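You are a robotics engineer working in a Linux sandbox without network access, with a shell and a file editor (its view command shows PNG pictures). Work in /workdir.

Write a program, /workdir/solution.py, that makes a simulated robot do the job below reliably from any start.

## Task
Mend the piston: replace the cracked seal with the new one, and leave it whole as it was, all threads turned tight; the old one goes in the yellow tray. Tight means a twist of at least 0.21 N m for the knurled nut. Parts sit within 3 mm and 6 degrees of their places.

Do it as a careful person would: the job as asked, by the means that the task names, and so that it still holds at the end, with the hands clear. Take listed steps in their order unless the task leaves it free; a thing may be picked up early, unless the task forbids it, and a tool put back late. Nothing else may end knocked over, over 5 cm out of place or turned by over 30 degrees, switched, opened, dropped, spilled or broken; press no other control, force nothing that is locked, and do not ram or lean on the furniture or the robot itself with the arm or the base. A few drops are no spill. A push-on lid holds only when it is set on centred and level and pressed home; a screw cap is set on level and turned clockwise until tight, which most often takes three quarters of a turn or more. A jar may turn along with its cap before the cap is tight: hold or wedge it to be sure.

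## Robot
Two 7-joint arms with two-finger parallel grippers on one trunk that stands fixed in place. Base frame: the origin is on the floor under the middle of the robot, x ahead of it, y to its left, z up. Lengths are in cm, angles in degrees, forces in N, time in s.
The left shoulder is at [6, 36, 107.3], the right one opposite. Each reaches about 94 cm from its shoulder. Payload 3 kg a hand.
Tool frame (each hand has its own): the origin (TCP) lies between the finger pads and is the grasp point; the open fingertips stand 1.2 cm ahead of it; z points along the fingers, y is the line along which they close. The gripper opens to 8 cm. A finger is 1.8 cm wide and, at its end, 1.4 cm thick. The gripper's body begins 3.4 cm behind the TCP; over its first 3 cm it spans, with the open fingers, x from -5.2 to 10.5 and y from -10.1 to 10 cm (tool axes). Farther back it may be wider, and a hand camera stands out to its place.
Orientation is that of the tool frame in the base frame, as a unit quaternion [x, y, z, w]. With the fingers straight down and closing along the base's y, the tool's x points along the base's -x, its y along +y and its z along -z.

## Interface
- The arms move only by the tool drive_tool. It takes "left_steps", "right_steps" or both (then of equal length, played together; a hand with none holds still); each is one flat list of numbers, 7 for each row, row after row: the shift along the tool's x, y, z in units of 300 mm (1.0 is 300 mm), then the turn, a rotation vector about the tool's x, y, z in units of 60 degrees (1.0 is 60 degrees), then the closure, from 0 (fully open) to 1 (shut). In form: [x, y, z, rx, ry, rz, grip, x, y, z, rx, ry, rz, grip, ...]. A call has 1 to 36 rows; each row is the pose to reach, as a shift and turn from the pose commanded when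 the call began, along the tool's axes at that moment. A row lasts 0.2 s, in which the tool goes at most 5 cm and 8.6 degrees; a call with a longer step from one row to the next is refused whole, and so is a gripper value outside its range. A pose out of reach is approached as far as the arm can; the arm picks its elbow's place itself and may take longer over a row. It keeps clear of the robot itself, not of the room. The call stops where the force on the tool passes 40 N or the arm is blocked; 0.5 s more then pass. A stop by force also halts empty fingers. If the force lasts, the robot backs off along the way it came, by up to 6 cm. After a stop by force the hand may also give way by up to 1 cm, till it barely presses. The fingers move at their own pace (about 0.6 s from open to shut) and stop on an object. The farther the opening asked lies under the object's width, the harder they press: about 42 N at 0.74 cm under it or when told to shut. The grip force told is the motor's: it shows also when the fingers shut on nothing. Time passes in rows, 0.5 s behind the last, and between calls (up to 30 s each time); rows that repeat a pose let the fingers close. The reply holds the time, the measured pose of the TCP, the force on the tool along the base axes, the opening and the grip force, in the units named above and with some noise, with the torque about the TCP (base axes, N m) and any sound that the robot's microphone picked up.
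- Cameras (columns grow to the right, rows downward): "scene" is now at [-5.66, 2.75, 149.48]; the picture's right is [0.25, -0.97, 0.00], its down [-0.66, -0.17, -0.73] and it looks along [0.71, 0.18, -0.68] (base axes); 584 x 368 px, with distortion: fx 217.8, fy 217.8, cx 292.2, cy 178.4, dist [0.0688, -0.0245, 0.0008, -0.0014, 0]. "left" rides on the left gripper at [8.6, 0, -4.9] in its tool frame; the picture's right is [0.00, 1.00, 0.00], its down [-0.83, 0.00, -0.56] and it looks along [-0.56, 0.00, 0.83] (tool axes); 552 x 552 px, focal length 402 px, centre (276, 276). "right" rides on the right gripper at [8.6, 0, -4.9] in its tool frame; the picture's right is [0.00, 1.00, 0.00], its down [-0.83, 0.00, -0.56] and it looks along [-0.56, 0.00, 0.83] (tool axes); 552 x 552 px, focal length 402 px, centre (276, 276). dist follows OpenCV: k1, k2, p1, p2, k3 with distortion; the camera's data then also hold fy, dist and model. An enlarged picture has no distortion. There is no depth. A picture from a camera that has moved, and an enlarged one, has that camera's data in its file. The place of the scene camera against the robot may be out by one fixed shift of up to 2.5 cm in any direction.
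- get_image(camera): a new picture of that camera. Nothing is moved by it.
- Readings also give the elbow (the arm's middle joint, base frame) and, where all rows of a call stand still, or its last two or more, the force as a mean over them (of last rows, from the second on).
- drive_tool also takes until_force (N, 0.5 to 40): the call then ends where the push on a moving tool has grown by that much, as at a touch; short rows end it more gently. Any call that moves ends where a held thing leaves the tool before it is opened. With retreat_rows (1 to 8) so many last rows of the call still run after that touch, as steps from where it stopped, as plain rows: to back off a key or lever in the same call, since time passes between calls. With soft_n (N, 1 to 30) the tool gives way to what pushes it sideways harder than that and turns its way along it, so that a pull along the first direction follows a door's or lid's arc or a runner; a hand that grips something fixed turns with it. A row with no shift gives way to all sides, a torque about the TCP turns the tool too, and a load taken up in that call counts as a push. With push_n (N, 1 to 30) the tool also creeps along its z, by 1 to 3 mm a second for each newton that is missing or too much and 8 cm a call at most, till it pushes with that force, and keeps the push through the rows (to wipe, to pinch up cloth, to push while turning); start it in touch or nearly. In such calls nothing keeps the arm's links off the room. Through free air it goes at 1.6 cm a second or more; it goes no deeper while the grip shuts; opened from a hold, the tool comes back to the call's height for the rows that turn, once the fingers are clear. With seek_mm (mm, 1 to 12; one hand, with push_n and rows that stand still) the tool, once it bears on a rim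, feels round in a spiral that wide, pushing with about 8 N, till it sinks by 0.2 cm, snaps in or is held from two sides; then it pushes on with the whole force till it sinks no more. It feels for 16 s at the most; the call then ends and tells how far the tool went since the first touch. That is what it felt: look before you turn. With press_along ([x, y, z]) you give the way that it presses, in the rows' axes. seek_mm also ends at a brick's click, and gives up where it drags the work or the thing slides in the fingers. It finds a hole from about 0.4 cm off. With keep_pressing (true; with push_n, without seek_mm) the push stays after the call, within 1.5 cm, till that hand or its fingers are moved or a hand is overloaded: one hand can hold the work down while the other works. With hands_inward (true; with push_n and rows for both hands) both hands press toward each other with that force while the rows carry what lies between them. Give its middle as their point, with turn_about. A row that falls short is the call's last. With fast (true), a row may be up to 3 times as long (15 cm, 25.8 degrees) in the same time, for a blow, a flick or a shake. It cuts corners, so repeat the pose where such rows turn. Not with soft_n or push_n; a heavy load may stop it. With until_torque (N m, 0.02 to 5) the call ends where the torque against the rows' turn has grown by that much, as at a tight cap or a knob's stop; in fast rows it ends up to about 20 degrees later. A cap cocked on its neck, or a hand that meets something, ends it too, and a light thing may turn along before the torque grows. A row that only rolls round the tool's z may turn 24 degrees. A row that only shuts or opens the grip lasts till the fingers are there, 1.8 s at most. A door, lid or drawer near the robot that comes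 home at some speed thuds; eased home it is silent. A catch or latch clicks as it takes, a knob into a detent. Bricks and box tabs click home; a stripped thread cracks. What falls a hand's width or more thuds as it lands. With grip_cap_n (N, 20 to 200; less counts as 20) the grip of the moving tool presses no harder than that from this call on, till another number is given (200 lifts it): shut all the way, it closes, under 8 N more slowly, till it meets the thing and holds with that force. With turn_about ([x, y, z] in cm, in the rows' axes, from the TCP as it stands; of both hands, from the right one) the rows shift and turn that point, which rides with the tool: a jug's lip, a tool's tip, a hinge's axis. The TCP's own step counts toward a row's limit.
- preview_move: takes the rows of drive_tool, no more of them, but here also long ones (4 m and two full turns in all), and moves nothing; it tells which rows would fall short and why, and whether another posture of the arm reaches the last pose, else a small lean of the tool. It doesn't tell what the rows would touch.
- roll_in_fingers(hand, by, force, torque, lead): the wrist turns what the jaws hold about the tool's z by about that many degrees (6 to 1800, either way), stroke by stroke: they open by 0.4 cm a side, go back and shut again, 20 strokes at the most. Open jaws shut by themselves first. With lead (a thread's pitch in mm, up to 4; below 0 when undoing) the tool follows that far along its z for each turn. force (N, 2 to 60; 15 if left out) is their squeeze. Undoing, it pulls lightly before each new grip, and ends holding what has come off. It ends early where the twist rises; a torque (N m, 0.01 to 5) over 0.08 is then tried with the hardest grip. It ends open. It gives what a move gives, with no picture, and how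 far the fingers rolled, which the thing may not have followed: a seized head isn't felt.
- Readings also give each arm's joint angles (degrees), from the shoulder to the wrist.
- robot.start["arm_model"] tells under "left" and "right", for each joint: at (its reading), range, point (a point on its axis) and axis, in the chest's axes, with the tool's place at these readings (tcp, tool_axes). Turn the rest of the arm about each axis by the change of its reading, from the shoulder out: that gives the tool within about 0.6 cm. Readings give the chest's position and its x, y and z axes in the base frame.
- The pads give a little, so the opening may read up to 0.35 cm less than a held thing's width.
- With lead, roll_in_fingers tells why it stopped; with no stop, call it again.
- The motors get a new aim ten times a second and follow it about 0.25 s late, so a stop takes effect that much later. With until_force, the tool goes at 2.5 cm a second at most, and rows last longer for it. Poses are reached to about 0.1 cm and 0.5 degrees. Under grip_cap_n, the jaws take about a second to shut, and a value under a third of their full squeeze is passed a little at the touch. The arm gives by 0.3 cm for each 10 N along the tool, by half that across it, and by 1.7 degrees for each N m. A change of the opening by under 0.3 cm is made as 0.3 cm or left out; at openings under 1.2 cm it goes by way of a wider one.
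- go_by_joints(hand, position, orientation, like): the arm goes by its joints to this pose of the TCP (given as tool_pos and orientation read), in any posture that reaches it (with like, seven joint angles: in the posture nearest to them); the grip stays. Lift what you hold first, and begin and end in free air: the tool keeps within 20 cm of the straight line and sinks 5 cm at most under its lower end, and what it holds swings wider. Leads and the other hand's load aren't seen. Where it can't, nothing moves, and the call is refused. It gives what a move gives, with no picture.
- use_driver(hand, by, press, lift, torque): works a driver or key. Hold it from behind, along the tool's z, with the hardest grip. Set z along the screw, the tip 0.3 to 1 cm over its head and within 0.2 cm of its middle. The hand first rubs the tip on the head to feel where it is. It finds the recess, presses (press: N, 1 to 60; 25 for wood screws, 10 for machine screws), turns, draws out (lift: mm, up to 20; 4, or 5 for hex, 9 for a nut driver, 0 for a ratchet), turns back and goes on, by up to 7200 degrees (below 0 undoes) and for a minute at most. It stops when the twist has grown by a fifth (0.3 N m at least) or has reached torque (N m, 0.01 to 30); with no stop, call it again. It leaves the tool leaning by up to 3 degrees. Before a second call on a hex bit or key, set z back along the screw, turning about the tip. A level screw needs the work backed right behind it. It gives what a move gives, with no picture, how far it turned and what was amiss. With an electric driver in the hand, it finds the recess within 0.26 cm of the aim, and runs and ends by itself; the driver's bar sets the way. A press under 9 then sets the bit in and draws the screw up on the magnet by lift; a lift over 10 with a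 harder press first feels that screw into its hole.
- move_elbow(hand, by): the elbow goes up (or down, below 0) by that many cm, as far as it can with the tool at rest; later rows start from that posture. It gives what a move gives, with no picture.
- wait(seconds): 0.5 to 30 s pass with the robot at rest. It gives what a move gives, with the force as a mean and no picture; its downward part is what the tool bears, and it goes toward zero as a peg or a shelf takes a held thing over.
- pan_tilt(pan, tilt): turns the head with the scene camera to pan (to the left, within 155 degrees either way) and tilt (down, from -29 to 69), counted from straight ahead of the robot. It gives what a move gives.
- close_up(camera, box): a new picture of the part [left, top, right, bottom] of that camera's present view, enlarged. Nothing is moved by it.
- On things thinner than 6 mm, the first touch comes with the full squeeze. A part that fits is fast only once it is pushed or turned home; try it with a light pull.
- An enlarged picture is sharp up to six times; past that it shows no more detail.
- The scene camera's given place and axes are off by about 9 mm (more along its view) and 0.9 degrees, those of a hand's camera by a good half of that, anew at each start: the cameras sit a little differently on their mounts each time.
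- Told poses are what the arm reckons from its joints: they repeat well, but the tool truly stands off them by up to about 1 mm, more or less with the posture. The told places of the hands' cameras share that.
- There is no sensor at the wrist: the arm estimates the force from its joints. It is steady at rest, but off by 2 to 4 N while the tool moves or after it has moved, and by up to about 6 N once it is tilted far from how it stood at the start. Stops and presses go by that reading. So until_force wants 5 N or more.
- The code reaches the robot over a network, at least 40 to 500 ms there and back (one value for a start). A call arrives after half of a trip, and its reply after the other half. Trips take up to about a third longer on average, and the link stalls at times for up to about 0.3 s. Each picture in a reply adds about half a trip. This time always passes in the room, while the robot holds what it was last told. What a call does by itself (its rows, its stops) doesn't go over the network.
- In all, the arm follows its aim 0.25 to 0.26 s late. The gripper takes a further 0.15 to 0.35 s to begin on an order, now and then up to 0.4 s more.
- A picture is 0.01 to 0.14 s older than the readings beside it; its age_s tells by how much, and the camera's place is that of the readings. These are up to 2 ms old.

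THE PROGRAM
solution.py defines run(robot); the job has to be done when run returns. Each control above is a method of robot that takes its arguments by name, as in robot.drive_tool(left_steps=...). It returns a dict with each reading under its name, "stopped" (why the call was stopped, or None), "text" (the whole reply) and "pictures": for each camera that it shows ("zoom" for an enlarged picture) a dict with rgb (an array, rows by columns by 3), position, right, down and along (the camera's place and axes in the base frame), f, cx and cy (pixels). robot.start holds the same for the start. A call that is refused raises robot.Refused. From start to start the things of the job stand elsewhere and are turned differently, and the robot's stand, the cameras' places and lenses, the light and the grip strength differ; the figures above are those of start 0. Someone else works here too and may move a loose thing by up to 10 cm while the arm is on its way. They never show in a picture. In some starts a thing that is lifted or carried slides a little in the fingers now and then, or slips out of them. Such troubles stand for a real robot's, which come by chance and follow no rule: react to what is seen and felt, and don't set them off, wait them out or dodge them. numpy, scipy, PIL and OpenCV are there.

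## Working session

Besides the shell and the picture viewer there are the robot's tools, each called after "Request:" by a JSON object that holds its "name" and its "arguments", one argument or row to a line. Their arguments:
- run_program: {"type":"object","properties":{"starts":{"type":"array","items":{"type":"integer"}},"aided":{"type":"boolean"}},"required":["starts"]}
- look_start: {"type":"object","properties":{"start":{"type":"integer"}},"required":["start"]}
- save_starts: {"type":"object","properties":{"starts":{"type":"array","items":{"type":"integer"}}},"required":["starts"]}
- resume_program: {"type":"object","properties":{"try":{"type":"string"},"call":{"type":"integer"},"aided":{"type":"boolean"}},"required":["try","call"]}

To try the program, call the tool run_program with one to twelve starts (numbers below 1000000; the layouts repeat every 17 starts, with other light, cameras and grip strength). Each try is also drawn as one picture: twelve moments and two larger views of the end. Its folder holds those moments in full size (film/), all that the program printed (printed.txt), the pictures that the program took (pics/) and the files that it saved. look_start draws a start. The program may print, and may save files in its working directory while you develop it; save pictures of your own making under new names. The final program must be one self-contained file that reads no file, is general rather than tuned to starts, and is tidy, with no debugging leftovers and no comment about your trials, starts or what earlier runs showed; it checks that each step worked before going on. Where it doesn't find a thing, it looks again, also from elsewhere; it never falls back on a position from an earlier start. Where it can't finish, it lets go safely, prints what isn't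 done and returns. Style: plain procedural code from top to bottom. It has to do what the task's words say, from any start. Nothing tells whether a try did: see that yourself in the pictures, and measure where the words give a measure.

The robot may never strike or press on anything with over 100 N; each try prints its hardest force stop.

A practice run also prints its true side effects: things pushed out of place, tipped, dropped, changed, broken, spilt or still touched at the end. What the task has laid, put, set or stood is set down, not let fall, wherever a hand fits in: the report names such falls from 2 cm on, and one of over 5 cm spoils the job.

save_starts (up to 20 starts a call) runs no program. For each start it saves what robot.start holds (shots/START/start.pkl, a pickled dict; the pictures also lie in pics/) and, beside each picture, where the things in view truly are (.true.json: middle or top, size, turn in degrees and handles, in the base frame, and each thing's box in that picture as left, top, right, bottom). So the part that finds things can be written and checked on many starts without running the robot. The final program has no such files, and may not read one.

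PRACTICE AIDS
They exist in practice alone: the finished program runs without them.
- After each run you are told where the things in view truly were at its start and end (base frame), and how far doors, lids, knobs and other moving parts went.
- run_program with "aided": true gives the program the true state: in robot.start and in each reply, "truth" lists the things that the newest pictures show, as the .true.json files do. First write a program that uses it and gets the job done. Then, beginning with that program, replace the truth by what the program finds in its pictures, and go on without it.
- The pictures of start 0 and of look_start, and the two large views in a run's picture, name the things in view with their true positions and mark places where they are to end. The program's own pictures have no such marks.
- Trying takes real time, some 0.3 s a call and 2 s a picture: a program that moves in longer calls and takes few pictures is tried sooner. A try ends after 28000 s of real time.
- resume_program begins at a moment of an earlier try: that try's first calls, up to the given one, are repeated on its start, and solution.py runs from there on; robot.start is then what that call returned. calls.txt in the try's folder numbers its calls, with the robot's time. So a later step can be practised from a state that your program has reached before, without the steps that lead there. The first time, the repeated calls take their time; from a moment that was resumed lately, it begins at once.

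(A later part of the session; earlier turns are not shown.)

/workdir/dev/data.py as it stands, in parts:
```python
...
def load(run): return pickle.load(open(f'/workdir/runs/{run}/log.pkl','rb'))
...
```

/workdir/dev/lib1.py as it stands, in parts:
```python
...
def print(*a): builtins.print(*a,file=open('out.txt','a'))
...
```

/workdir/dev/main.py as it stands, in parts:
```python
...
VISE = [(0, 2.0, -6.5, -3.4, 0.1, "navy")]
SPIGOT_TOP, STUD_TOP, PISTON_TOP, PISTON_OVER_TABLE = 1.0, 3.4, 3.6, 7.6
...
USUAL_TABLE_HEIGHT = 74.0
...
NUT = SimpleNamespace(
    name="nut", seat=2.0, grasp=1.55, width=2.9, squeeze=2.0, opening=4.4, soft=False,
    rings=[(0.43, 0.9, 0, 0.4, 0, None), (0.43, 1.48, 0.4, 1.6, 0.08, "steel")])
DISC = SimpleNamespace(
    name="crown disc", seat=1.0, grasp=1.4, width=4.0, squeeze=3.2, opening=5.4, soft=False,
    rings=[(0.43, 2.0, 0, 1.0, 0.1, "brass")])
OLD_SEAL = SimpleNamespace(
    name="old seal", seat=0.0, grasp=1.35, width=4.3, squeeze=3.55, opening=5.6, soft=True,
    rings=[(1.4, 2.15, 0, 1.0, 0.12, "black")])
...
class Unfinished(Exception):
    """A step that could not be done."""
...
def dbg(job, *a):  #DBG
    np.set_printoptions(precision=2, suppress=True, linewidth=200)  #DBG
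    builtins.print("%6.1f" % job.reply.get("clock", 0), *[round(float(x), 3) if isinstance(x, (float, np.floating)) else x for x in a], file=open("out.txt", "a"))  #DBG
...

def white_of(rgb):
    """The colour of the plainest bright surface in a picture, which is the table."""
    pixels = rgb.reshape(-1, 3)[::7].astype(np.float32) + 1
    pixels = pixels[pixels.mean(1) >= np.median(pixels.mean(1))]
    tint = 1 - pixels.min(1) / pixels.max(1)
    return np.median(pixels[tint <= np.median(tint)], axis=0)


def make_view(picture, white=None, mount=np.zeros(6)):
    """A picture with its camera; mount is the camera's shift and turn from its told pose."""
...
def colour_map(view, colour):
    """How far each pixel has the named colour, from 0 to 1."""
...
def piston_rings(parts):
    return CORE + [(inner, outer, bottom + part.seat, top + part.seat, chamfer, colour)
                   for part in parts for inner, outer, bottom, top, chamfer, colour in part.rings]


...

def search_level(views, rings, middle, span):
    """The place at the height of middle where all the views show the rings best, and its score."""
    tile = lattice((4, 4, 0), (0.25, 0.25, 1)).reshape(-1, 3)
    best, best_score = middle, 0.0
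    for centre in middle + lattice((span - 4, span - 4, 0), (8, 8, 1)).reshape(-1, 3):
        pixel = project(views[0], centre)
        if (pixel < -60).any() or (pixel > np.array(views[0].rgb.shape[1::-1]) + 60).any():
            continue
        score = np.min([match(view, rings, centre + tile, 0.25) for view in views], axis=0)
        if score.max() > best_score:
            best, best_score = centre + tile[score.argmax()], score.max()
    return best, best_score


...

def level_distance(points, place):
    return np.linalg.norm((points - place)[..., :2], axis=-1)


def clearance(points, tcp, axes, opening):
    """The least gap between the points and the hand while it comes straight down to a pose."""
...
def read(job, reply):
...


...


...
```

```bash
    """A move through free air. Only a part that shifts in the jaws may interrupt it."""
    for _ in range(4):
        stopped = move(job, tcp, axes, step)
        if not stopped:
            return
        if "left the tool" not in stopped:
            break
    raise Unfinished("the arm was stopped on its way: " + stopped)


def settle(job, tcp, axes):
    """Go to a pose nearby and take up what error is left."""
    for _ in range(3):
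        travel(job, tcp, axes, step=1.5)
        if level_distance(job.tcp, tcp) < 0.04:
            return


def at_height(place, height):
    return np.array([place[0], place[1], height])


def rise(job):
    """Go straight up until the hand and what it holds are clear of the piston."""
    height = job.piston[2] + HOVER
    if job.tcp[2] < height - 0.5:
        travel(job, at_height(job.tcp, height), step=2.0)


def hover(job, place, axes):
    """Go above a place. The hand does its wide turns above the piston, where there is room."""
    rise(job)
    height = job.piston[2] + HOVER
    if abs(swing_of(job, axes) - swing_of(job, job.axes)) > 20:
        if level_distance(job.tcp, job.piston) > 2:
            travel(job, at_height(job.piston, height), step=3.0)
        travel(job, at_height(job.piston, height), axes)
    travel(job, at_height(place, height), axes, step=3.0)


def lower(job, tcp, axes, beyond=0.0):
    """Go down to tcp, or to a touch up to beyond below it. Gives the height left over tcp."""
    for goal, step, force in ((0.7, 0.5, 9), (-beyond, 0.15, 6)):
        for _ in range(4):
            height = job.tcp[2]
            if height < tcp[2] + goal + 0.05:
                break
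            if not move(job, tcp + goal * UP, axes, step, until_force=force):
                break
            if height - job.tcp[2] < 0.15 or job.tcp[2] < tcp[2] + 0.15:
                return job.tcp[2] - tcp[2]
    return job.tcp[2] - tcp[2]


def picture(job):
    reply = job.robot.get_image(camera=job.hand)
    dbg_truth(job, reply)  #DBG
    return make_view(reply["pictures"][job.hand], job.white, job.mount)


def close_up(job, place, radius):
    """An enlarged picture from the hand's camera of what lies within radius of a place."""
    frame = job.frame
    camera = SimpleNamespace(eye=job.tcp + job.axes @ frame.eye, axes=frame.axes @ job.axes.T,
                             focal=frame.focal, centre=frame.centre)
    depth = max(5.0, (place - camera.eye) @ camera.axes[2])
    size = min(frame.rgb.shape[:2])
    side = int(np.clip(2.2 * radius * frame.focal / depth, size / 6, size))
    left, top = np.clip(project(camera, place) - side / 2, 0, size - side).astype(int).tolist()
    reply = job.robot.close_up(camera=job.hand, box=[left, top, left + side, top + side])
    dbg_truth(job, reply)  #DBG
    return make_view(reply["pictures"]["zoom"], job.white, job.mount)


def measure(job, part, guess, span):
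    """Where the hand's camera sees a part that is within span of the guess; None if it does not."""
    view = close_up(job, guess + 0.6 * UP, part.width / 2 + span + 0.6)
    found = fit(view, part.rings, guess, span, may_lean=True)
    n = dbg_draw(job, view, part.rings, found.base, found.lean, "%s %.2f" % (part.name, found.quality))  #DBG
    dbg(job, "  fit", n, part.name, found.base, "off", found.base - guess, "lean", found.degrees, "q", found.quality, dbg_news(job))  #DBG
    return found if found.quality > 0.3 else None


def holds(job, part):
    for _ in range(2):
        width = job.reply[job.hand + "_gripper_width"]
        force = job.reply[job.hand + "_finger_force"]
        if force > 1.2 and (part.soft or abs(width - part.width) < 0.4):
            return True
        read(job, job.robot.wait(seconds=0.7))
    dbg(job, "NOT HELD", part.name, width, force)  #DBG
    return False


# ---------------------------------------------------------------- finding the work

def use_arm(job, hand):
    job.hand = hand
    job.shoulder = np.add(job.reply["chest position"],
                          job.robot.start["arm_model"][hand]["point"][0])
    read(job, job.reply)


def draw_back(job, hand):
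    use_arm(job, hand)
    travel(job, job.shoulder * [1, 0.83, 1] + [30, 0, 9], tool_axes(-10 * np.sign(job.shoulder[1])))


def spot_piston(job):
    """The piston's rough place from the head's camera, which looks around until it shows."""
    rings = VISE + piston_rings([OLD_SEAL, DISC, NUT])
    middle = np.array([60.0, 0.0, USUAL_TABLE_HEIGHT + PISTON_OVER_TABLE])
    height, width = job.robot.start["pictures"]["scene"]["rgb"].shape[:2]
    pan, tilt = job.reply["head pan, tilt"]
    for attempt, turn in enumerate((0, 0, 30, -30, 60, -60)):
        if attempt == 1:
            draw_back(job, "left")
            draw_back(job, "right")
        if turn:
            job.robot.pan_tilt(pan=pan + turn, tilt=tilt)
        reply = job.robot.close_up(
            camera="scene", box=[width // 4, height // 4, 3 * width // 4, 3 * height // 4])
        place, score = search_level([make_view(reply["pictures"]["zoom"])], rings, middle, 68)
        dbg(job, "scene", place, score)  #DBG
        if score > 0.1:
            yield place


def sight_piston(job):
    """Bring the nearer hand before the piston and find it with that hand's camera."""
    rings = piston_rings([OLD_SEAL, DISC, NUT])
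    for place in spot_piston(job):
        near, far = ("left", "right") if place[1] > 0 else ("right", "left")
        draw_back(job, far)
        use_arm(job, near)
        job.heading = heading_to(place - job.shoulder)
        travel(job, place + 23 * UP - 12 * along(job.heading), tool_axes(job.heading))
        job.white = None
        job.frame = view = picture(job)
        job.white = view.white
        place, score = search_level([view], rings, place, 12)
        view.eye, view.axes = (view.eye - job.tcp) @ job.axes, view.axes @ job.axes
        found = fit(close_up(job, place + UP, 5), rings, place, 1.5)
        dbg(job, "sight", place, score, found.base, found.quality, job.white)  #DBG
        if found.quality > 0.35:
            job.piston = found.base
            job.heading = heading_to(job.piston - job.shoulder)
            return
    raise Unfinished("the piston was not found")


def solve_mount(job, sightings, height=None):
    """The piston's place and the camera's mount that make all the sightings agree."""
    def errors(x):
        rows = [x[3:6] / 0.6, x[6:] / 0.01]
        for view, base in sightings:
            seen = Rotation.from_rotvec(x[6:]).apply(view.axes @ (base - view.eye))
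            miss = view.eye + (seen + x[3:6]) @ view.axes - x[:3]
            ray, distance = unit(base - view.eye), np.linalg.norm(seen)
            deep = ray * (ray @ miss)
            rows.append((miss - deep) / (0.02 + 0.001 * distance)
                        + deep / (0.02 + 0.0004 * distance ** 2))
        if height is not None:
            rows.append([(x[2] - height) / 0.04])
        return np.concatenate(rows)

    result = least_squares(errors, np.r_[job.piston, np.zeros(6)], loss="soft_l1", f_scale=2.0)
    job.piston, job.mount = result.x[:3], result.x[3:]
    job.table = job.piston[2] - PISTON_OVER_TABLE
    dbg(job, "mount", job.piston, job.mount[:3], np.degrees(job.mount[3:]), result.fun[6:].std(), dbg_news(job))  #DBG


def calibrate(job):
    """Look at the piston from several sides and touch its top, to learn how the camera sits."""
    rings = piston_rings([OLD_SEAL, DISC, NUT])
    sightings = []
    for back, left, height, swing, tilt in ((10, 9, 20, 0, 0), (10, -9, 20, 0, 0), (5, 0, 8, 0, 18),
                                            (0, 0, 7, 45, 0), (0, 0, 7, 90, 0), (2, 0, 12, 0, 0),
                                            (0, 0, 7, -90, 0), (0, 0, 7, -45, 0), (0, 0, 7, 0, 0)):
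        offset = height * UP - back * along(job.heading) + left * along(job.heading + 90)
        travel(job, job.piston + offset, tool_axes(job.heading + swing, tilt))
        view = close_up(job, job.piston + 1.5 * UP, 4.4)
        found = fit(view, rings, job.piston, 1.8)
        n = dbg_draw(job, view, rings, found.base, found.lean, "cal %.2f" % found.quality)  #DBG
        dbg(job, "  cal", n, found.base, found.quality)  #DBG
        if found.quality > 0.35:
            sightings.append((view, found.base))
    if len(sightings) < 6:
        raise Unfinished("the piston could not be measured")
    solve_mount(job, sightings)
    axes, contact = tool_axes(job.heading), job.piston + (PISTON_TOP + FINGERTIP) * UP
    set_jaws(job, 1.6)
    for _ in range(3):
        travel(job, contact + 0.8 * UP, axes)
        miss = lower(job, contact - 0.7 * UP, axes) - 0.7
        dbg(job, "touch", job.tcp, miss)  #DBG
        if abs(miss) < 0.6:
            solve_mount(job, sightings, job.piston[2] + miss)
            rise(job)
            return
    raise Unfinished("the piston's top was not felt where it was seen")


def survey(job, middle, turn=0):
    """Photograph the table around middle in sets of three views, and map what stands on it."""
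    rise(job)
    heading = heading_to(middle) + turn
    station = at_height(middle, job.table + 30) - 21 * along(heading)
    travel(job, at_height(job.tcp, job.table + 20) - 4 * along(heading))
    job.views = []
    for side in (24, -24):
        views = []
        for offset in (np.zeros(3), 5 * along(heading + side + 90), 4 * along(heading + side) + 3 * UP):
            travel(job, station + offset, tool_axes(heading + side, 14))
            views.append(picture(job))
        job.views.append(views)
    points = np.vstack([stereo_points(views, job.table) for views in job.views])
    tall = points[(points[:, 2] > job.table + 3) & (level_distance(points, job.piston) > 5)]
    pairs = cKDTree(tall).query_pairs(9, output_type="ndarray")
    between = 1.2 * np.unique(np.round(tall[pairs[::7]].mean(1) / 1.2), axis=0)
    column = [circle(2.1, height, 16) + job.piston for height in np.arange(-7, PISTON_TOP, 0.8)]
    job.points = np.vstack([points, between, *column])
    dbg(job, "survey", middle, len(points), len(between), dbg_news(job))  #DBG
    job.ns = getattr(job, "ns", 0) + 1; pickle.dump(dict(points=job.points, views=[[{k: v for k, v in vars(w).items() if k != "cache"} for w in vs] for vs in job.views], piston=job.piston, shoulder=job.shoulder, table=job.table), open("survey%d.pkl" % job.ns, "wb"))  #DBG


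def searches(job, middle):
    """The views of the last survey, then those of new surveys from here and from elsewhere."""
    if job.views:
        yield job.views
    left = along(heading_to(job.piston) + 90)
    for centre, turn in ((middle, 0), (job.piston + 10 * left, -30), (job.piston - 10 * left, 30)):
        survey(job, centre, turn)
        yield job.views


def find_part(job, part):
    """Where a part lies on the table: where it was last left, or else where a survey shows it."""
    if part.name in job.left_at:
        return job.left_at.pop(part.name)
    for sets in searches(job, job.piston):
        place, score = max((search_level(views[:2], part.rings, at_height(job.piston, job.table), 36)
                            for views in sets), key=lambda result: result[1])
        dbg(job, "find", part.name, place, score, dbg_news(job))  #DBG
        if score > 0.2:
            return place
    raise Unfinished("the %s was not found" % part.name)


def locate_tray(job):
    for sets in searches(job, job.piston):
        tray = max((find_tray(job, view, job.piston) for views in sets for view in views[:2]),
                   key=lambda tray: tray.score)
        dbg(job, "tray", tray.floor, tray.heading, tray.score, dbg_news(job))  #DBG
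        if tray.score > 0.5:
            return tray
    raise Unfinished("the yellow tray was not found")


def bare(view, spot):
    """Whether a view shows nothing but table around a spot."""
    points = spot + np.vstack([circle(radius, 0, 24) for radius in (0.8, 2, 3.2, 4.4)])
    return sample(colour_map(view, "table"), project(view, points)).mean() > 0.94


def free_spot(job, part):
    """A bare spot near the piston where the hand has room, and the tool axes to use there."""
    for sets in searches(job, job.piston):
        spots = [at_height(job.piston, job.table) - radius * along(heading_to(job.piston) + turn)
                 for radius in (10.5, 12.5, 14.5, 17) for turn in range(-100, 101, 10)]
        spots = [spot for spot in spots if any(bare(view, spot) for views in sets for view in views)]
        spots.sort(key=lambda spot: 0.2 * level_distance(spot, job.piston)
                   - min(7.0, np.partition(level_distance(job.points, spot), 2)[2]))
        for spot in spots[:8]:
            axes, room = plan_approach(job, spot + part.grasp * UP, part.opening, job.points, [0])
            dbg(job, "spot", len(spots), spot, room, None if axes is None else swing_of(job, axes))  #DBG
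            if room > 1.0:
                return spot, axes
    raise Unfinished("there is no free spot for the %s" % part.name)


# ---------------------------------------------------------------- handling parts

def pick_up(job, part):
    """Find a part on the table, take it and lift it clear. Gives whether it is held."""
    place = find_part(job, part)
    grasp = part.grasp * UP
    others = job.points[(level_distance(job.points, place) > part.width / 2 + 0.9)
                        | (job.points[:, 2] > place[2] + 2.6)]
    axes, room = plan_approach(job, place + grasp, part.opening, others)
    dbg(job, "pick", part.name, place, "room", room, None if axes is None else (round(swing_of(job, axes)), round(np.degrees(np.arccos(min(1, -axes[2, 2]))))))  #DBG
    if room > -0.6:
        job.opening = part.opening
        hover(job, place, axes)
        found = measure(job, part, place, 1.5)
        if found and lower(job, found.base + grasp + 3.5 * UP, axes) < 0.3:
            found = measure(job, part, found.base, 1.0)
            if found:
                tcp = found.base + grasp + abs(0.9 * axes[2, 0]) * UP - FINGERTIP * (1 + axes[2, 2]) * UP
                settle(job, tcp + 2.0 * UP, axes)
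                if lower(job, tcp, axes) < 0.4:
                    set_jaws(job, part.squeeze)
                    job.grasp = job.axes.T @ (found.base - job.tcp)
                    job.points = others
                    dbg(job, "gripped", part.name, job.tcp, job.reply[job.hand + "_gripper_width"], job.reply[job.hand + "_finger_force"], dbg_news(job))  #DBG
                    if holds(job, part):
                        rise(job)
                        if holds(job, part):
                            job.held = part
                            return True
                    set_jaws(job, part.opening)
    rise(job)
    job.views = []
    return False


def let_go(job, opening):
    set_jaws(job, opening)
    job.held = None
    rise(job)


def set_down(job, part, place, axes, opening):
    """Lower the held part until it stands on the surface at place. Gives whether it got there."""
    left = lower(job, place + part.grasp * UP, axes, beyond=0.5)
    dbg(job, "set down", part.name, job.tcp, left, dbg_news(job))  #DBG
    if left > 1.0:
        rise(job)
        return False
    let_go(job, opening)
    return True


def set_aside(job, part):
    """Put the held part on a free spot of the table."""
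    for _ in range(4):
        spot, axes = free_spot(job, part)
        hover(job, spot, axes)
        if not holds(job, part):
            let_go(job, part.opening)
            job.views = []
            return
        if bare(picture(job), spot) and set_down(job, part, spot, axes, part.opening):
            job.left_at[part.name] = spot
            job.points = np.vstack([job.points, spot + circle(part.width / 2, 1.2, 16)])
            return
        job.views = []
    raise Unfinished("the %s could not be set down" % part.name)


def on_piston(job, part):
    """Where a part is seen on the piston, seated or not; None if it is not there."""
    hover(job, job.piston, tool_axes(job.heading + np.clip(swing_of(job, job.axes), -60, 60)))
    found = measure(job, part, job.piston + (part.seat + 0.5) * UP, 1.2)
    return found if found and level_distance(found.base, job.piston) < 1.3 else None


def seated(job, part, found, tolerance=0.15):
    return (found is not None and level_distance(found.base, job.piston) < 0.2 and found.degrees < 4
            and abs(found.base[2] - job.piston[2] - part.seat) < tolerance)


def grip_on_piston(job, part, base, depth=0.0):
    """Take hold of a part on the piston, depth lower than usual. Gives whether it is held."""
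    tcp, axes = base + (part.grasp - depth) * UP, job.axes
    job.opening = part.opening
    settle(job, at_height(tcp, job.piston[2] + PISTON_TOP + 1.5), axes)
    if lower(job, tcp, axes) < 0.3:
        set_jaws(job, part.squeeze)
        job.grasp = job.axes.T @ (base - job.tcp)
        if holds(job, part):
            job.held = part
            return True
    let_go(job, part.opening)
    return False


def draw_off(job, part):
    """Lift the held part straight off the stud. Gives whether it is still held."""
    for _ in range(4):
        if not move(job, job.piston + HOVER * UP, step=0.5, until_force=20):
            break
    dbg(job, "drawn off", part.name, job.tcp, job.reply[job.hand + "_gripper_width"], job.reply[job.hand + "_finger_force"], dbg_news(job))  #DBG
    if job.tcp[2] > job.piston[2] + HOVER - 0.5 and holds(job, part):
        return True
    let_go(job, part.opening)
    job.views = []
    return False


def unscrew_nut(job, base):
    """Turn the nut until a light pull lifts it. The hand ends holding it."""
    start, height = tool_axes(job.heading - SWING), base[2] + NUT.grasp
    job.opening = NUT.opening
    hover(job, job.piston, start)
    for stroke in range(30):
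        settle(job, at_height(job.piston, height), start)
        set_jaws(job, NUT.squeeze)
        if not holds(job, NUT):
            break
        roll(job, -2 * SWING)
        height = min(height + PITCH * 2 * SWING / 360, job.piston[2] + STUD_TOP + NUT.grasp - 0.5)
        dbg(job, "unscrew", stroke, job.tcp, job.reply[job.hand + "_elbow"], job.reply[job.hand + "_joint angles"][6], dbg_news(job))  #DBG
        if (height > job.piston[2] + NUT.seat + NUT.grasp + 0.5
                and not move(job, job.tcp + 0.5 * UP, step=0.25, until_force=7)):
            job.held = NUT
            return True
        set_jaws(job, NUT.opening)
        roll(job, 2 * SWING)
    let_go(job, NUT.opening)
    return False


def take_off(job, part):
    """Take the nut or the disc off the piston and set it aside."""
    for _ in range(4):
        found = on_piston(job, part)
        if found is None:
            return
        base = at_height(job.piston, found.base[2])
        if part is NUT:
            gripped = unscrew_nut(job, base)
        else:
            hover(job, job.piston, free_spot(job, part)[1])
            gripped = grip_on_piston(job, part, base)
        if gripped and draw_off(job, part):
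            set_aside(job, part)
    raise Unfinished("the %s would not come off" % part.name)


def lay_in_tray(job):
    """Carry the held old seal to the tray and set it down there."""
    opening = OLD_SEAL.width + 0.6
    tray = locate_tray(job)
    for look in range(5):
        rim = lattice((7.5, 7.5, 0), (0.3, 0.3, 1)).reshape(-1, 3) + tray.floor
        rim = rim[np.abs(over_tray(tray, rim) + 0.15) < 0.15] + (TRAY_RIM - TRAY_FLOOR) * UP
        others = job.points[(over_tray(tray, job.points) > 1) | (job.points[:, 2] > job.table + 3.2)]
        axes, room = plan_approach(job, tray.floor + OLD_SEAL.grasp * UP, opening - 2,
                                   np.vstack([others, rim]))
        dbg(job, "tray plan", tray.floor, tray.heading, "room", room, None if axes is None else (round(swing_of(job, axes)), round(np.degrees(np.arccos(min(1, -axes[2, 2]))))))  #DBG
        if axes is None:
            raise Unfinished("the tray is out of reach")
        hover(job, tray.floor, axes)
        if not holds(job, OLD_SEAL):
            break
        seen = find_tray(job, picture(job), tray.floor)
        dbg(job, "tray seen", seen.floor, seen.heading, seen.score, dbg_news(job))  #DBG
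        shift = level_distance(seen.floor, tray.floor)
        if seen.score < 0.6 or shift > 3:
            job.views = []
            tray = locate_tray(job)
        elif look < 3 and (shift > 1 or abs((seen.heading - tray.heading + 90) % 180 - 90) > 20):
            tray = seen
        elif set_down(job, OLD_SEAL, seen.floor, axes, opening):
            return seen.floor
    if holds(job, OLD_SEAL):
        raise Unfinished("the old seal could not be set down in the tray")
    let_go(job, OLD_SEAL.opening)
    return None


def lies_in_tray(job, place):
    """Whether the hand, from where it is, sees the old seal lying within the tray near place."""
    view = picture(job)
    tray = find_tray(job, view, place)
    base, score = search_level([view], OLD_SEAL.rings, tray.floor, 4)
    dbg(job, "in tray", tray.floor, tray.score, base, score, over_tray(tray, base), dbg_news(job))  #DBG
    return tray.score > 0.5 and score > 0.2 and over_tray(tray, base) < -2.0


def discard_old_seal(job):
    for _ in range(5):
        found = on_piston(job, OLD_SEAL)
        if found:
            held = grip_on_piston(job, OLD_SEAL, found.base, depth=0.6) and draw_off(job, OLD_SEAL)
        else:
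            held = pick_up(job, OLD_SEAL)
        if held:
            place = lay_in_tray(job)
            if place is not None and lies_in_tray(job, place):
                return
            job.views = []
    raise Unfinished("the old seal did not get into the tray")


def centre_held(job, part, height):
    """Level the held part and bring its base onto the piston's axis at a height over its base."""
    found = measure(job, part, job.tcp + job.axes @ job.grasp, 0.8)
    if found is None:
        return None
    job.grasp = job.axes.T @ (found.base - job.tcp)
    axes = found.lean.T @ job.axes if 1.0 < found.degrees < 20 else job.axes
    settle(job, job.piston + height * UP - axes @ job.grasp, axes)
    return axes


def slide_on(job, part):
    """Bring the held part down the stud as far as it goes without turning. Gives whether it did."""
    hover(job, job.piston, job.axes)
    if not holds(job, part):
        return False
    if part.soft:
        # The seal is squeezed oval until it is around the stud, so it is measured there.
        entry, goal, axes = SPIGOT_TOP, part.seat, job.axes
        settle(job, at_height(job.piston - axes @ job.grasp, job.tcp[2]), axes)
        if lower(job, job.piston + (entry + 1.0) * UP - axes @ job.grasp, axes) > 0.4:
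            return False
    else:
        entry, goal = STUD_TOP, STUD_TOP - 0.6 if part is NUT else part.seat
    axes = centre_held(job, part, entry + 0.5)
    if axes is None:
        return False
    tcp = job.piston + goal * UP - axes @ job.grasp
    left = lower(job, tcp, axes, beyond=0.3)
    dbg(job, "slid", part.name, job.tcp, left, dbg_news(job))  #DBG
    if left > 0.3:
        drive(job, [(np.zeros(3), np.zeros(3))] * 3, push_n=10, seek_mm=4,
              press_along=(-UP @ job.axes).tolist())
        dbg(job, "sought", part.name, job.tcp, job.tcp[2] - tcp[2], dbg_news(job))  #DBG
        left = lower(job, at_height(job.tcp, tcp[2]), axes, beyond=0.3)
        dbg(job, "slid", part.name, job.tcp, left, dbg_news(job))  #DBG
    return left < 0.3 and holds(job, part)


def screw_down_nut(job):
    """Run the nut down its thread with a grip so light that it slips once the nut is home."""
    start = tool_axes(job.heading + SWING)
    base, home = job.tcp + job.axes @ job.grasp, 0
    set_jaws(job, NUT.width - 0.3)
    if job.axes[2, 2] < -0.998:
        roll(job, swing_of(job, job.axes) + SWING + 1, until_torque=0.25)
    for stroke in range(30):
        set_jaws(job, NUT.opening)
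        job.held = None
        if job.axes[2, 2] < -0.998:
            roll(job, swing_of(job, job.axes) - SWING - 1)
        settle(job, at_height(job.piston, base[2] + NUT.grasp), start)
        found = measure(job, NUT, base, 0.5)
        if found is None or level_distance(found.base, job.piston) > 0.4:
            return False
        base = found.base
        home += seated(job, NUT, found, tolerance=0.08)
        if home == 2:
            return True
        set_jaws(job, NUT.width - 0.3)
        stopped = roll(job, 2 * SWING, until_torque=0.25)
        dbg(job, "screw", stroke, base[2] - job.piston[2] - NUT.seat, swing_of(job, job.axes), job.reply[job.hand + "_finger_force"], dbg_news(job))  #DBG
    return False


def tighten_nut(job):
    """Twist the nut with the full grip until it has twice in a row resisted at once."""
    firm = 0
    for _ in range(10):
        set_jaws(job, NUT.opening)
        settle(job, job.piston + (NUT.seat + NUT.grasp) * UP, tool_axes(job.heading + 20))
        set_jaws(job, NUT.squeeze)
        before = swing_of(job, job.axes)
        job.loud = 1  #DBG
        stopped = roll(job, 60, step=2, until_torque=0.35)
        job.loud = 0  #DBG
        turned = before - swing_of(job, job.axes)
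        dbg(job, "tighten", turned, stopped, dbg_news(job))  #DBG
        firm = firm + 1 if stopped and "torque" in stopped and turned < 20 else 0
        if firm == 2:
            break
    let_go(job, NUT.opening)
    return firm == 2


def put_on(job, part):
    """Fetch a part and seat it on the piston; the nut is also turned tight."""
    found = None
    for _ in range(6):
        if found:
            held = grip_on_piston(job, part, found.base) and draw_off(job, part)
        else:
            held = pick_up(job, part)
        if not held:
            continue
        if slide_on(job, part):
            if part is NUT and screw_down_nut(job) and not tighten_nut(job):
                raise Unfinished("the nut is on, but was not felt to be tight")
            let_go(job, part.opening)
        elif holds(job, part):
            rise(job)
            set_aside(job, part)
        else:
            let_go(job, part.opening)
            job.views = []
        found = on_piston(job, part)
        if seated(job, part, found):
            return
    raise Unfinished("the %s could not be seated" % part.name)


def withdraw(job):
    """Set down whatever is still held and take the hand away from the work."""
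    if job.piston is None:
        return
    if job.held:
        try:
            rise(job)
            set_aside(job, job.held)
        except Unfinished:
            lower(job, at_height(job.tcp, job.table + FINGERTIP), job.axes)
    let_go(job, max(job.opening, 5.6))
    travel(job, job.tcp + 14 * UP - 12 * along(job.heading), tool_axes(job.heading))


def run(robot):
    job = SimpleNamespace(robot=robot, reply=robot.start, opening=8.0, heading=0.0, piston=None,
                          mount=np.zeros(6), held=None, views=[], left_at={})
    steps = [("find the piston", sight_piston), ("measure the piston", calibrate),
             ("map the table", lambda job: survey(job, job.piston)),
             ("take off the nut", lambda job: take_off(job, NUT)),
             ("take off the crown disc", lambda job: take_off(job, DISC)),
             ("lay the old seal in the tray", discard_old_seal),
             ("fit the new seal", lambda job: put_on(job, NEW_SEAL)),
             ("refit the crown disc", lambda job: put_on(job, DISC)),
             ("refit and tighten the nut", lambda job: put_on(job, NUT))]
    try:
        while steps:
            dbg(job, "==", steps[0][0])  #DBG
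            steps[0][1](job)
            steps.pop(0)
        print("Done: the piston has its new seal and is tight; the old seal is in the tray.")
    except (Unfinished, robot.Refused) as trouble:
        print("Stopped: %s. Not done: %s." % (trouble, "; ".join(name for name, _ in steps)))
    try:
        withdraw(job)
    except (Unfinished, robot.Refused) as trouble:
        print("The hand could not be taken clear: %s." % trouble)
    dbg(job, "END", dbg_news(job))  #DBG
E
cat > dev/build.py <<'E'
import sys
s=open('/workdir/dev/main.py').read()
if len(sys.argv)>1 and sys.argv[1]=='clean': s=''.join(l for l in s.splitlines(True) if not l.rstrip().endswith('#DBG'))
open('/workdir/solution.py','w').write(s)
E
cat > dev/t7.py <<'E'
import sys,time; sys.path.insert(0,'/workdir/dev')
from data import *; from main import *
np.set_printoptions(precision=2,suppress=True,linewidth=200)
C=pickle.load(open('/tmp/cal.pkl','rb'))
rings=VISE+piston_rings([OLD_SEAL,DISC,NUT])
for s in S10:
    L=load(f'010_start{s}'); T=truth(L); P=np.array(T['knurled nut']['centre']); P[2]=81.6; t0=time.time()
    v=make_view(L[1]['pic']); p,sc=search_level([v],rings,np.array([60,0,81.6]),68); t1=time.time()-t0
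    v.rgb=v.rgb.copy(); u=project(v,p+UP).astype(int); cv2.circle(v.rgb,tuple(u.tolist()),22,v.white.tolist(),-1); v.cache={}
    p2,sc2=search_level([v],rings,np.array([60,0,81.6]),68)
    v=make_view(L[4]['pic']); p3,sc3=search_level([v],rings[1:],p,12)
    c=C[s][0]; V=[make_view(e['pic'],v.white,c[3:]) for e in L[2:5]]; t0=time.time()
    r,rs=search_level(V[:2],NEW_SEAL.rings,at_height(P,74),36); t2=time.time()-t0
    job=SimpleNamespace(table=74); t0=time.time(); tr=find_tray(job,V[1],P); t3=time.time()-t0
    neg=[search_level(V[:2],q.rings,at_height(P,74),36)[1] for q in(NUT,DISC,OLD_SEAL)]
    print(s,p-P,'%.2f rival %.2f (%.1fs)'%(sc,sc2,t1),'hand',p3-P,'%.2f'%sc3,'seal',r-T['new seal']['centre'],'%.2f (%.1fs)'%(rs,t2),'tray',tr.floor-T['tray']['top'],(tr.heading-T['tray']['yaw'])%180,'%.2f (%.1fs)'%(tr.score,t3),'absent',np.array(neg))
E
python dev/t7.py
```

```text
1 [-0.75 -0.5   0.  ] 0.12 rival 0.05 (1.8s) hand [0.   0.25 0.  ] 0.54 seal [ 0.15  0.05 -0.5 ] 0.75 (0.4s) tray [-0.25 -0.35 -0.  ] 89.0 0.81 (0.1s) absent [0.27 0.13 0.12]
2 [2.7 1.3 0. ] 0.20 rival 0.03 (1.4s) hand [ 0.45 -0.2   0.  ] 0.48 seal [ 0.05  0.   -0.5 ] 0.80 (0.4s) tray [ 0.15  0.2  -0.  ] 92.0 0.75 (0.1s) absent [0.24 0.33 0.12]
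3 [28.75 49.25  0.  ] 0.07 rival 0.04 (1.4s) hand [28.75 49.25  0.  ] 0.00 seal [ 0.  -0.1 -0.5] 0.76 (0.5s) tray [ 0.55 -0.35 -0.  ] 88.0 0.81 (0.1s) absent [0.22 0.12 0.17]
4 [ 0.45 -0.45  0.  ] 0.31 rival 0.02 (1.2s) hand [-0.05 -0.2   0.  ] 0.44 seal [ 0.05  0.05 -0.5 ] 0.75 (0.5s) tray [ 0.5 -0.2 -0. ] 91.0 0.74 (0.1s) absent [0.2  0.3  0.12]
5 [-0.5   1.25  0.  ] 0.27 rival 0.04 (1.3s) hand [ 0.   -0.25  0.  ] 0.47 seal [ 0.05 -0.05 -0.5 ] 0.78 (0.6s) tray [-0.3  -0.05 -0.  ] 93.0 0.83 (0.1s) absent [0.27 0.12 0.15]
6 [-1.8  -2.45  0.  ] 0.04 rival 0.02 (1.9s) hand [0.45 0.55 0.  ] 0.45 seal [-0.1   0.05 -0.5 ] 0.70 (0.4s) tray [ 0.1  -0.25 -0.  ] 90.0 0.78 (0.1s) absent [0.19 0.21 0.15]
7 [-0.55  2.3   0.  ] 0.24 rival 0.00 (1.8s) hand [-0.3 -0.7  0. ] 0.54 seal [ 0.15 -0.15 -0.5 ] 0.75 (0.3s) tray [ 0.3   0.05 -0.  ] 90.0 0.83 (0.1s) absent [0.28 0.26 0.13]
8 [-3.25  1.25  0.  ] 0.08 rival 0.02 (1.4s) hand [-0.5  0.5  0. ] 0.48 seal [-0.2  -0.15 -0.5 ] 0.73 (0.4s) tray [ 0.3 -0.1 -0. ] 89.0 0.77 (0.1s) absent [0.25 0.11 0.15]
11 [1.   2.75 0.  ] 0.28 rival 0.00 (1.2s) hand [-0.25  0.    0.  ] 0.50 seal [ 0.3  0.  -0.5] 0.68 (0.4s) tray [ 0.55 -0.1  -0.  ] 90.0 0.85 (0.1s) absent [0.28 0.12 0.12]
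13 [-0.3  1.8  0. ] 0.16 rival 0.02 (1.8s) hand [-0.55  0.05  0.  ] 0.54 seal [ 0.2  -0.15 -0.5 ] 0.77 (0.5s) tray [ 0.45 -0.15 -0.  ] 92.0 0.82 (0.1s) absent [0.26 0.27 0.14]
14 [-1.05  0.3   0.  ] 0.28 rival 0.00 (1.4s) hand [-0.05  0.05  0.  ] 0.51 seal [ 0.1  0.1 -0.5] 0.74 (0.4s) tray [ 0.7  0.  -0. ] 89.0 0.81 (0.1s) absent [0.28 0.32 0.15]
15 [ 2.2 -1.2  0. ] 0.15 rival 0.01 (1.9s) hand [0.95 0.05 0.  ] 0.51 seal [ 0.05  0.1  -0.5 ] 0.77 (0.4s) tray [ 0.3 -0.  -0. ] 90.0 0.83 (0.1s) absent [0.25 0.34 0.15]
```

```bash
cd /workdir; python - <<'E'
s=open('dev/main.py').read()
a=s.index('def spot_piston(job):'); b=s.index('def sight_piston(job):')
s=s[:a]+'''def navy_patches(view):
    """The middles of the dark blue patches in a view, the lowest first."""
    _, _, stats, middles = cv2.connectedComponentsWithStats(
        (colour_map(view, "navy") > 0.4).astype(np.uint8))
    areas = stats[:, cv2.CC_STAT_AREA]
    return sorted(middles[(areas >= 8) & (areas < 1500)], key=lambda middle: -middle[1])


def spot_piston(job):
    """Rough places of the piston from the head's camera, which looks around until it shows."""
    rings = VISE + piston_rings([OLD_SEAL, DISC, NUT])
    middle = np.array([60.0, 0.0, USUAL_TABLE_HEIGHT + PISTON_OVER_TABLE])
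    pan, tilt = job.reply["head pan, tilt"]
    for attempt, turn in enumerate((0, 0, 35, -35)):
        if attempt == 1:
            draw_back(job, "left")
            draw_back(job, "right")
        if turn:
            job.robot.pan_tilt(pan=pan + turn, tilt=tilt)
        view = make_view(job.robot.get_image(camera="scene")["pictures"]["scene"])
        size = np.array(view.rgb.shape[1::-1])
        for patch in navy_patches(view)[:12]:
            corner = np.clip(patch - [0, 6] - size / 12, 0, size - size // 6).astype(int)
            reply = job.robot.close_up(camera="scene", box=np.r_[corner, corner + size // 6].tolist())
            zoom = make_view(reply["pictures"]["zoom"], view.white)
            place, score = search_level([zoom], rings, middle, 68)
            dbg(job, "scene", patch, place, score)  #DBG
            if score > 0.2:
                yield place


'''+s[b:]
s=s.replace('''def search_level(views, rings, middle, span):''','''def search_level(views, rings, middle, span, avoid=()):''')
s=s.replace('''        if score.max() > best_score:
            best, best_score = centre''','''        for place in avoid:
            score[level_distance(centre + tile, place) < 2] = 0
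        if score.max() > best_score:
            best, best_score = centre''')
s=s.replace('''        if (pixel < -60).any() or (pixel > np.array(views[0].rgb.shape[1::-1]) + 60).any():
            continue''','''        margin = 6 * views[0].focal / np.linalg.norm(centre - views[0].eye)
        if (pixel < -margin).any() or (pixel - margin > views[0].rgb.shape[1::-1]).any():
            continue''')
s=s.replace('''        place, score = max((search_level(views[:2], part.rings, at_height(job.piston, job.table), 36)
                            for views in sets), key=lambda result: result[1])
''','''        place, score = max((search_level(views[:2], part.rings, middle, 36, avoid) for views in sets),
                           key=lambda result: result[1])
''').replace('''        return job.left_at.pop(part.name)
''','''        return job.left_at.pop(part.name)
    middle, avoid = at_height(job.piston, job.table), [job.piston]
''').replace('''        if score > 0.2:
            return place
    raise Unfinished("the %s was not found" % part.name)''','''        if score > 0.35:
            return place
    raise Unfinished("the %s was not found" % part.name)''')
s=s.replace('''def level_distance(points, place):
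    return np.linalg.norm((points - place)[..., :2], axis=-1)


''','').replace('''def white_of(rgb):''','''def level_distance(points, place):
    return np.linalg.norm((points - place)[..., :2], axis=-1)


def white_of(rgb):''')
open('dev/main.py','w').write(s)
E
cat > dev/t8.py <<'E'
import sys,time,json; sys.path.insert(0,'/workdir/dev')
from main import *
for s in range(17):
    st=pickle.load(open(f'/workdir/shots/{s}/start.pkl','rb')); v=make_view(st['pictures']['scene'])
    T={t['name']:t for t in json.load(open(f'/workdir/shots/{s}/pics/000_scene.true.json'))['things']}; b=T['brass crown disc']['box']
    P=navy_patches(v); d=[np.round(p-[(b[0]+b[2])/2,b[3]]) for p in P]
    print(s,v.white,len(P),[(i,x.tolist()) for i,x in enumerate(d) if abs(x[0])<12 and -3<x[1]<22])
E
python dev/t8.py; python dev/build.py
```

```text
0 [155. 138. 116.] 7 [(1, [1.0, 9.0])]
1 [142. 123. 102.] 6 [(0, [-2.0, 9.0])]
2 [155. 140. 121.] 10 [(0, [-2.0, 11.0])]
3 [133. 116. 100.] 8 [(0, [0.0, 10.0])]
4 [160. 148. 132.] 11 [(1, [-2.0, 12.0])]
5 [139. 128. 113.] 10 [(0, [1.0, 12.0])]
6 [149. 133. 113.] 6 [(2, [-0.0, 9.0])]
7 [168. 147. 132.] 11 [(2, [1.0, 10.0])]
8 [154. 131. 112.] 5 [(0, [1.0, 10.0])]
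9 [194. 174. 150.] 6 [(2, [-0.0, 9.0])]
10 [140. 123. 107.] 7 [(0, [-0.0, 11.0])]
11 [173. 157. 144.] 9 [(0, [-0.0, 13.0])]
12 [152. 141. 128.] 9 [(2, [1.0, 11.0])]
13 [171. 162. 147.] 8 [(1, [1.0, 9.0])]
14 [178. 165. 140.] 8 [(2, [-2.0, 13.0])]
15 [163. 145. 125.] 8 [(3, [0.0, 10.0])]
16 [132. 114.  96.] 9 [(4, [2.0, 10.0])]
```

```bash
cd /workdir; sed -i 's/zoom = make_view(reply\["pictures"\]\["zoom"\], view.white)/zoom = make_view(reply["pictures"]["zoom"])/' dev/main.py; python dev/build.py
```

```text
(no output)
```

Request:
{"name": "run_program", "arguments": {
  "starts": [0,3,6,13],
  "aided": true
}}

```text
start 0: the program ran to its end; ended at 626 s after 401 calls; force stops 0; side effects: none; picture: runs/011_start0/film.png
truly, at the start (base frame, cm): new seal middle [64.6, 20.1, 74.5], turned -66.0 degrees; brass crown disc middle [68.2, 30.8, 83.1], turned -45.0 degrees; knurled nut middle [68.2, 30.8, 84.4], turned -45.0 degrees; cracked seal middle [68.2, 30.8, 82.1], turned -45.0 degrees; tray top [76.7, 15.4, 74.4], turned -37.0 degrees; walnut tamper grip middle [46.0, 44.5, 75.8], turned -45.0 degrees; brass pommel middle [43.0, 38.7, 74.9], turned -45.0 degrees; blue levelling collar middle [52.2, 49.4, 74.5], turned -45.0 degrees; tamping disc middle [58.1, 55.7, 77.7], turned -45.0 degrees; red towel middle [30.5, 70.4, 76.2], its own corners [[26.9, 66.0, 74.3], [38.8, 63.9, 75.3], [38.6, 69.0, 74.3], [20.8, 77.1, 74.3]], 22% lying open
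truly, at the end (base frame, cm): new seal middle [68.2, 30.8, 82.1], turned -66.0 degrees; brass crown disc middle [68.3, 30.8, 83.1], turned -16.0 degrees; knurled nut middle [68.2, 30.8, 84.4], turned -175.0 degrees; cracked seal middle [77.2, 15.5, 74.9], turned -81.0 degrees; tray top [76.7, 15.3, 74.4], turned -37.0 degrees; door middle [40.4, -47.5, 99.9], turned to 0.0 degrees (shut 0.0, open 100.0); walnut tamper grip middle [46.0, 44.5, 75.8], turned -45.0 degrees; brass pommel middle [43.0, 38.7, 74.9], turned -45.0 degrees; blue levelling collar middle [52.2, 49.4, 74.5], turned -45.0 degrees; leaflet middle [85.6, 38.5, 87.3], turned -46.0 degrees; tamping disc middle [58.1, 55.7, 77.7], turned -45.0 degrees; yellow tray middle [76.7, 15.3, 75.1], turned -37.0 degrees
truly, parts that move: door turns from 0 (shut) to 100 (open) degrees: 0 at the start, 0 to 0 on the way, 0 at the end
Done: the piston has its new seal and is tight; the old seal is in the tray.

start 3: the program ran to its end; ended at 241 s after 161 calls; force stops 0; side effects: none; picture: runs/011_start3/film.png
truly, at the start (base frame, cm): new seal middle [63.5, -15.9, 74.5], turned 161.0 degrees; brass crown disc middle [70.0, -21.5, 83.1], turned -90.0 degrees; knurled nut middle [70.0, -21.5, 84.4], turned -90.0 degrees; cracked seal middle [70.0, -21.5, 82.1], turned -90.0 degrees; tray top [61.7, -30.4, 74.4], turned -118.0 degrees; walnut tamper grip middle [64.0, 4.0, 75.8], turned -90.0 degrees; brass pommel middle [57.8, 2.0, 74.9], turned -90.0 degrees; blue levelling collar middle [71.8, 3.0, 74.5], turned -90.0 degrees; tamping disc middle [80.5, 3.3, 77.7], turned -90.0 degrees; red towel middle [71.3, 33.3, 76.2], its own corners [[65.7, 32.7, 74.3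], [72.6, 22.7, 75.3], [76.1, 26.5, 74.3], [69.2, 44.8, 74.3]], 22% lying open; yellow tray middle [61.7, -30.4, 75.1], turned -118.0 degrees
truly, at the end (base frame, cm): new seal middle [63.5, -15.9, 74.5], turned 161.0 degrees; brass crown disc middle [70.0, -21.4, 83.1], turned -115.0 degrees; knurled nut middle [71.4, -11.1, 74.8], turned 101.0 degrees; cracked seal middle [70.0, -21.5, 82.1], turned -91.0 degrees; tray top [61.7, -30.4, 74.4], turned -118.0 degrees; yellow tray middle [61.7, -30.4, 75.1], turned -118.0 degrees; brass pommel middle [57.8, 2.0, 74.9], turned -90.0 degrees; walnut tamper grip middle [64.0, 4.0, 75.8], turned -90.0 degrees; blue levelling collar middle [71.8, 3.0, 74.5], turned -90.0 degrees; leaflet middle [95.9, -24.7, 87.3], turned -110.0 degrees; tamping disc middle [80.5, 3.3, 77.7], turned -90.0 degrees
Stopped: the arm was stopped on its way: stopped in row 7 (right hand): the arm was blocked (forearm on something outside); the commanded pose is now the measured one. Not done: take off the crown disc; lay the old seal in the tray; fit the new seal; refit the crown disc; refit and tighten the nut.

start 6: the program ran to its end; ended at 275 s after 228 calls; force stops 0; side effects: none; picture: runs/011_start6/film.png
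truly, at the start (base frame, cm): new seal middle [67.4, 13.9, 74.5], turned -179.0 degrees; brass crown disc middle [75.3, 23.7, 83.1], turned -45.0 degrees; knurled nut middle [75.3, 23.7, 84.4], turned -45.0 degrees; cracked seal middle [75.3, 23.7, 82.1], turned -45.0 degrees; tray top [83.2, 8.7, 74.4], turned -42.0 degrees; walnut tamper grip middle [53.0, 37.5, 75.8], turned -45.0 degrees; blue levelling collar middle [59.3, 42.3, 74.5], turned -45.0 degrees; brass pommel middle [50.1, 31.7, 74.9], turned -45.0 degrees; tamping disc middle [65.2, 48.6, 77.7], turned -45.0 degrees; red towel middle [37.5, 63.4, 76.2], its own corners [[34.0, 59.0, 74.3], [45.9, 56.8, 75.3], [45.7, 61.9, 74.3], [27.9, 70.1, 74.3]], 22% lying open; door middle [47.5, -54.6, 99.9], turned to 0.0 degrees (shut 0.0, open 100.0)
truly, at the end (base frame, cm): new seal middle [67.4, 13.9, 74.5], turned -179.0 degrees; brass crown disc middle [75.3, 23.7, 83.1], turned -45.0 degrees; knurled nut middle [64.8, 30.5, 74.8], turned -103.0 degrees; cracked seal middle [75.3, 23.7, 82.1], turned -45.0 degrees; tray top [83.2, 8.7, 74.4], turned -42.0 degrees; walnut tamper grip middle [53.0, 37.5, 75.8], turned -45.0 degrees; brass pommel middle [50.1, 31.7, 74.9], turned -45.0 degrees; blue levelling collar middle [59.3, 42.3, 74.5], turned -45.0 degrees; door middle [47.5, -54.6, 99.9], turned to 0.0 degrees (shut 0.0, open 100.0); tamping disc middle [65.2, 48.6, 77.7], turned -45.0 degrees; red towel middle [37.5, 63.4, 76.2], its own corners [[34.0, 59.0, 74.3], [45.9, 56.8, 75.3], [45.7, 61.9, 74.3], [27.9, 70.1, 74.3]], 22% lying open; leaflet middle [92.4, 33.4, 87.3], turned -31.0 degrees
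truly, parts that move: door turns from 0 (shut) to 100 (open) degrees: 0 at the start, 0 to 0 on the way, 0 at the end
Stopped: the nut could not be set down. Not done: take off the nut; take off the crown disc; lay the old seal in the tray; fit the new seal; refit the crown disc; refit and tighten the nut.

start 13: the program ran to its end; ended at 331 s after 238 calls; force stops 0; side effects: none; picture: runs/011_start13/film.png
truly, at the start (base frame, cm): new seal middle [77.1, 33.1, 74.5], turned 149.0 degrees; brass crown disc middle [75.3, 23.7, 83.1], turned -45.0 degrees; knurled nut middle [75.3, 23.7, 84.4], turned -45.0 degrees; cracked seal middle [75.3, 23.7, 82.1], turned -45.0 degrees; tray top [78.1, 9.1, 74.4], turned -44.0 degrees; walnut tamper grip middle [53.0, 37.5, 75.8], turned -45.0 degrees; blue levelling collar middle [59.3, 42.3, 74.5], turned -45.0 degrees; brass pommel middle [50.1, 31.7, 74.9], turned -45.0 degrees; tamping disc middle [65.2, 48.6, 77.7], turned -45.0 degrees; red towel middle [37.5, 63.4, 76.2], its own corners [[34.0, 59.0, 74.3], [45.9, 56.8, 75.3], [45.7, 61.9, 74.3], [27.9, 70.1, 74.3]], 22% lying open; yellow tray middle [78.1, 9.1, 75.1], turned -44.0 degrees
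truly, at the end (base frame, cm): new seal middle [77.1, 33.1, 74.5], turned 149.0 degrees; brass crown disc middle [75.3, 23.7, 83.1], turned -45.0 degrees; knurled nut middle [67.4, 30.8, 74.8], turned -133.0 degrees; cracked seal middle [75.3, 23.7, 82.1], turned -45.0 degrees; tray top [78.1, 9.1, 74.4], turned -44.0 degrees; walnut tamper grip middle [53.0, 37.5, 75.8], turned -45.0 degrees; brass pommel middle [50.1, 31.7, 74.9], turned -45.0 degrees; blue levelling collar middle [59.3, 42.3, 74.5], turned -45.0 degrees; door middle [47.5, -54.6, 99.9], turned to 0.0 degrees (shut 0.0, open 100.0); tamping disc middle [65.2, 48.6, 77.7], turned -45.0 degrees; leaflet middle [93.7, 37.1, 87.3], turned -45.0 degrees; yellow tray middle [78.1, 9.1, 75.1], turned -44.0 degrees; red towel middle [37.5, 63.4, 76.2], its own corners [[34.0, 59.0, 74.3], [45.9, 56.8, 75.3], [45.7, 61.9, 74.3], [27.9, 70.1, 74.3]], 22% lying open
truly, parts that move: door turns from 0 (shut) to 100 (open) degrees: 0 at the start, 0 to 0 on the way, 0 at the end
Stopped: the nut could not be set down. Not done: take off the nut; take off the crown disc; lay the old seal in the tray; fit the new seal; refit the crown disc; refit and tighten the nut.
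```

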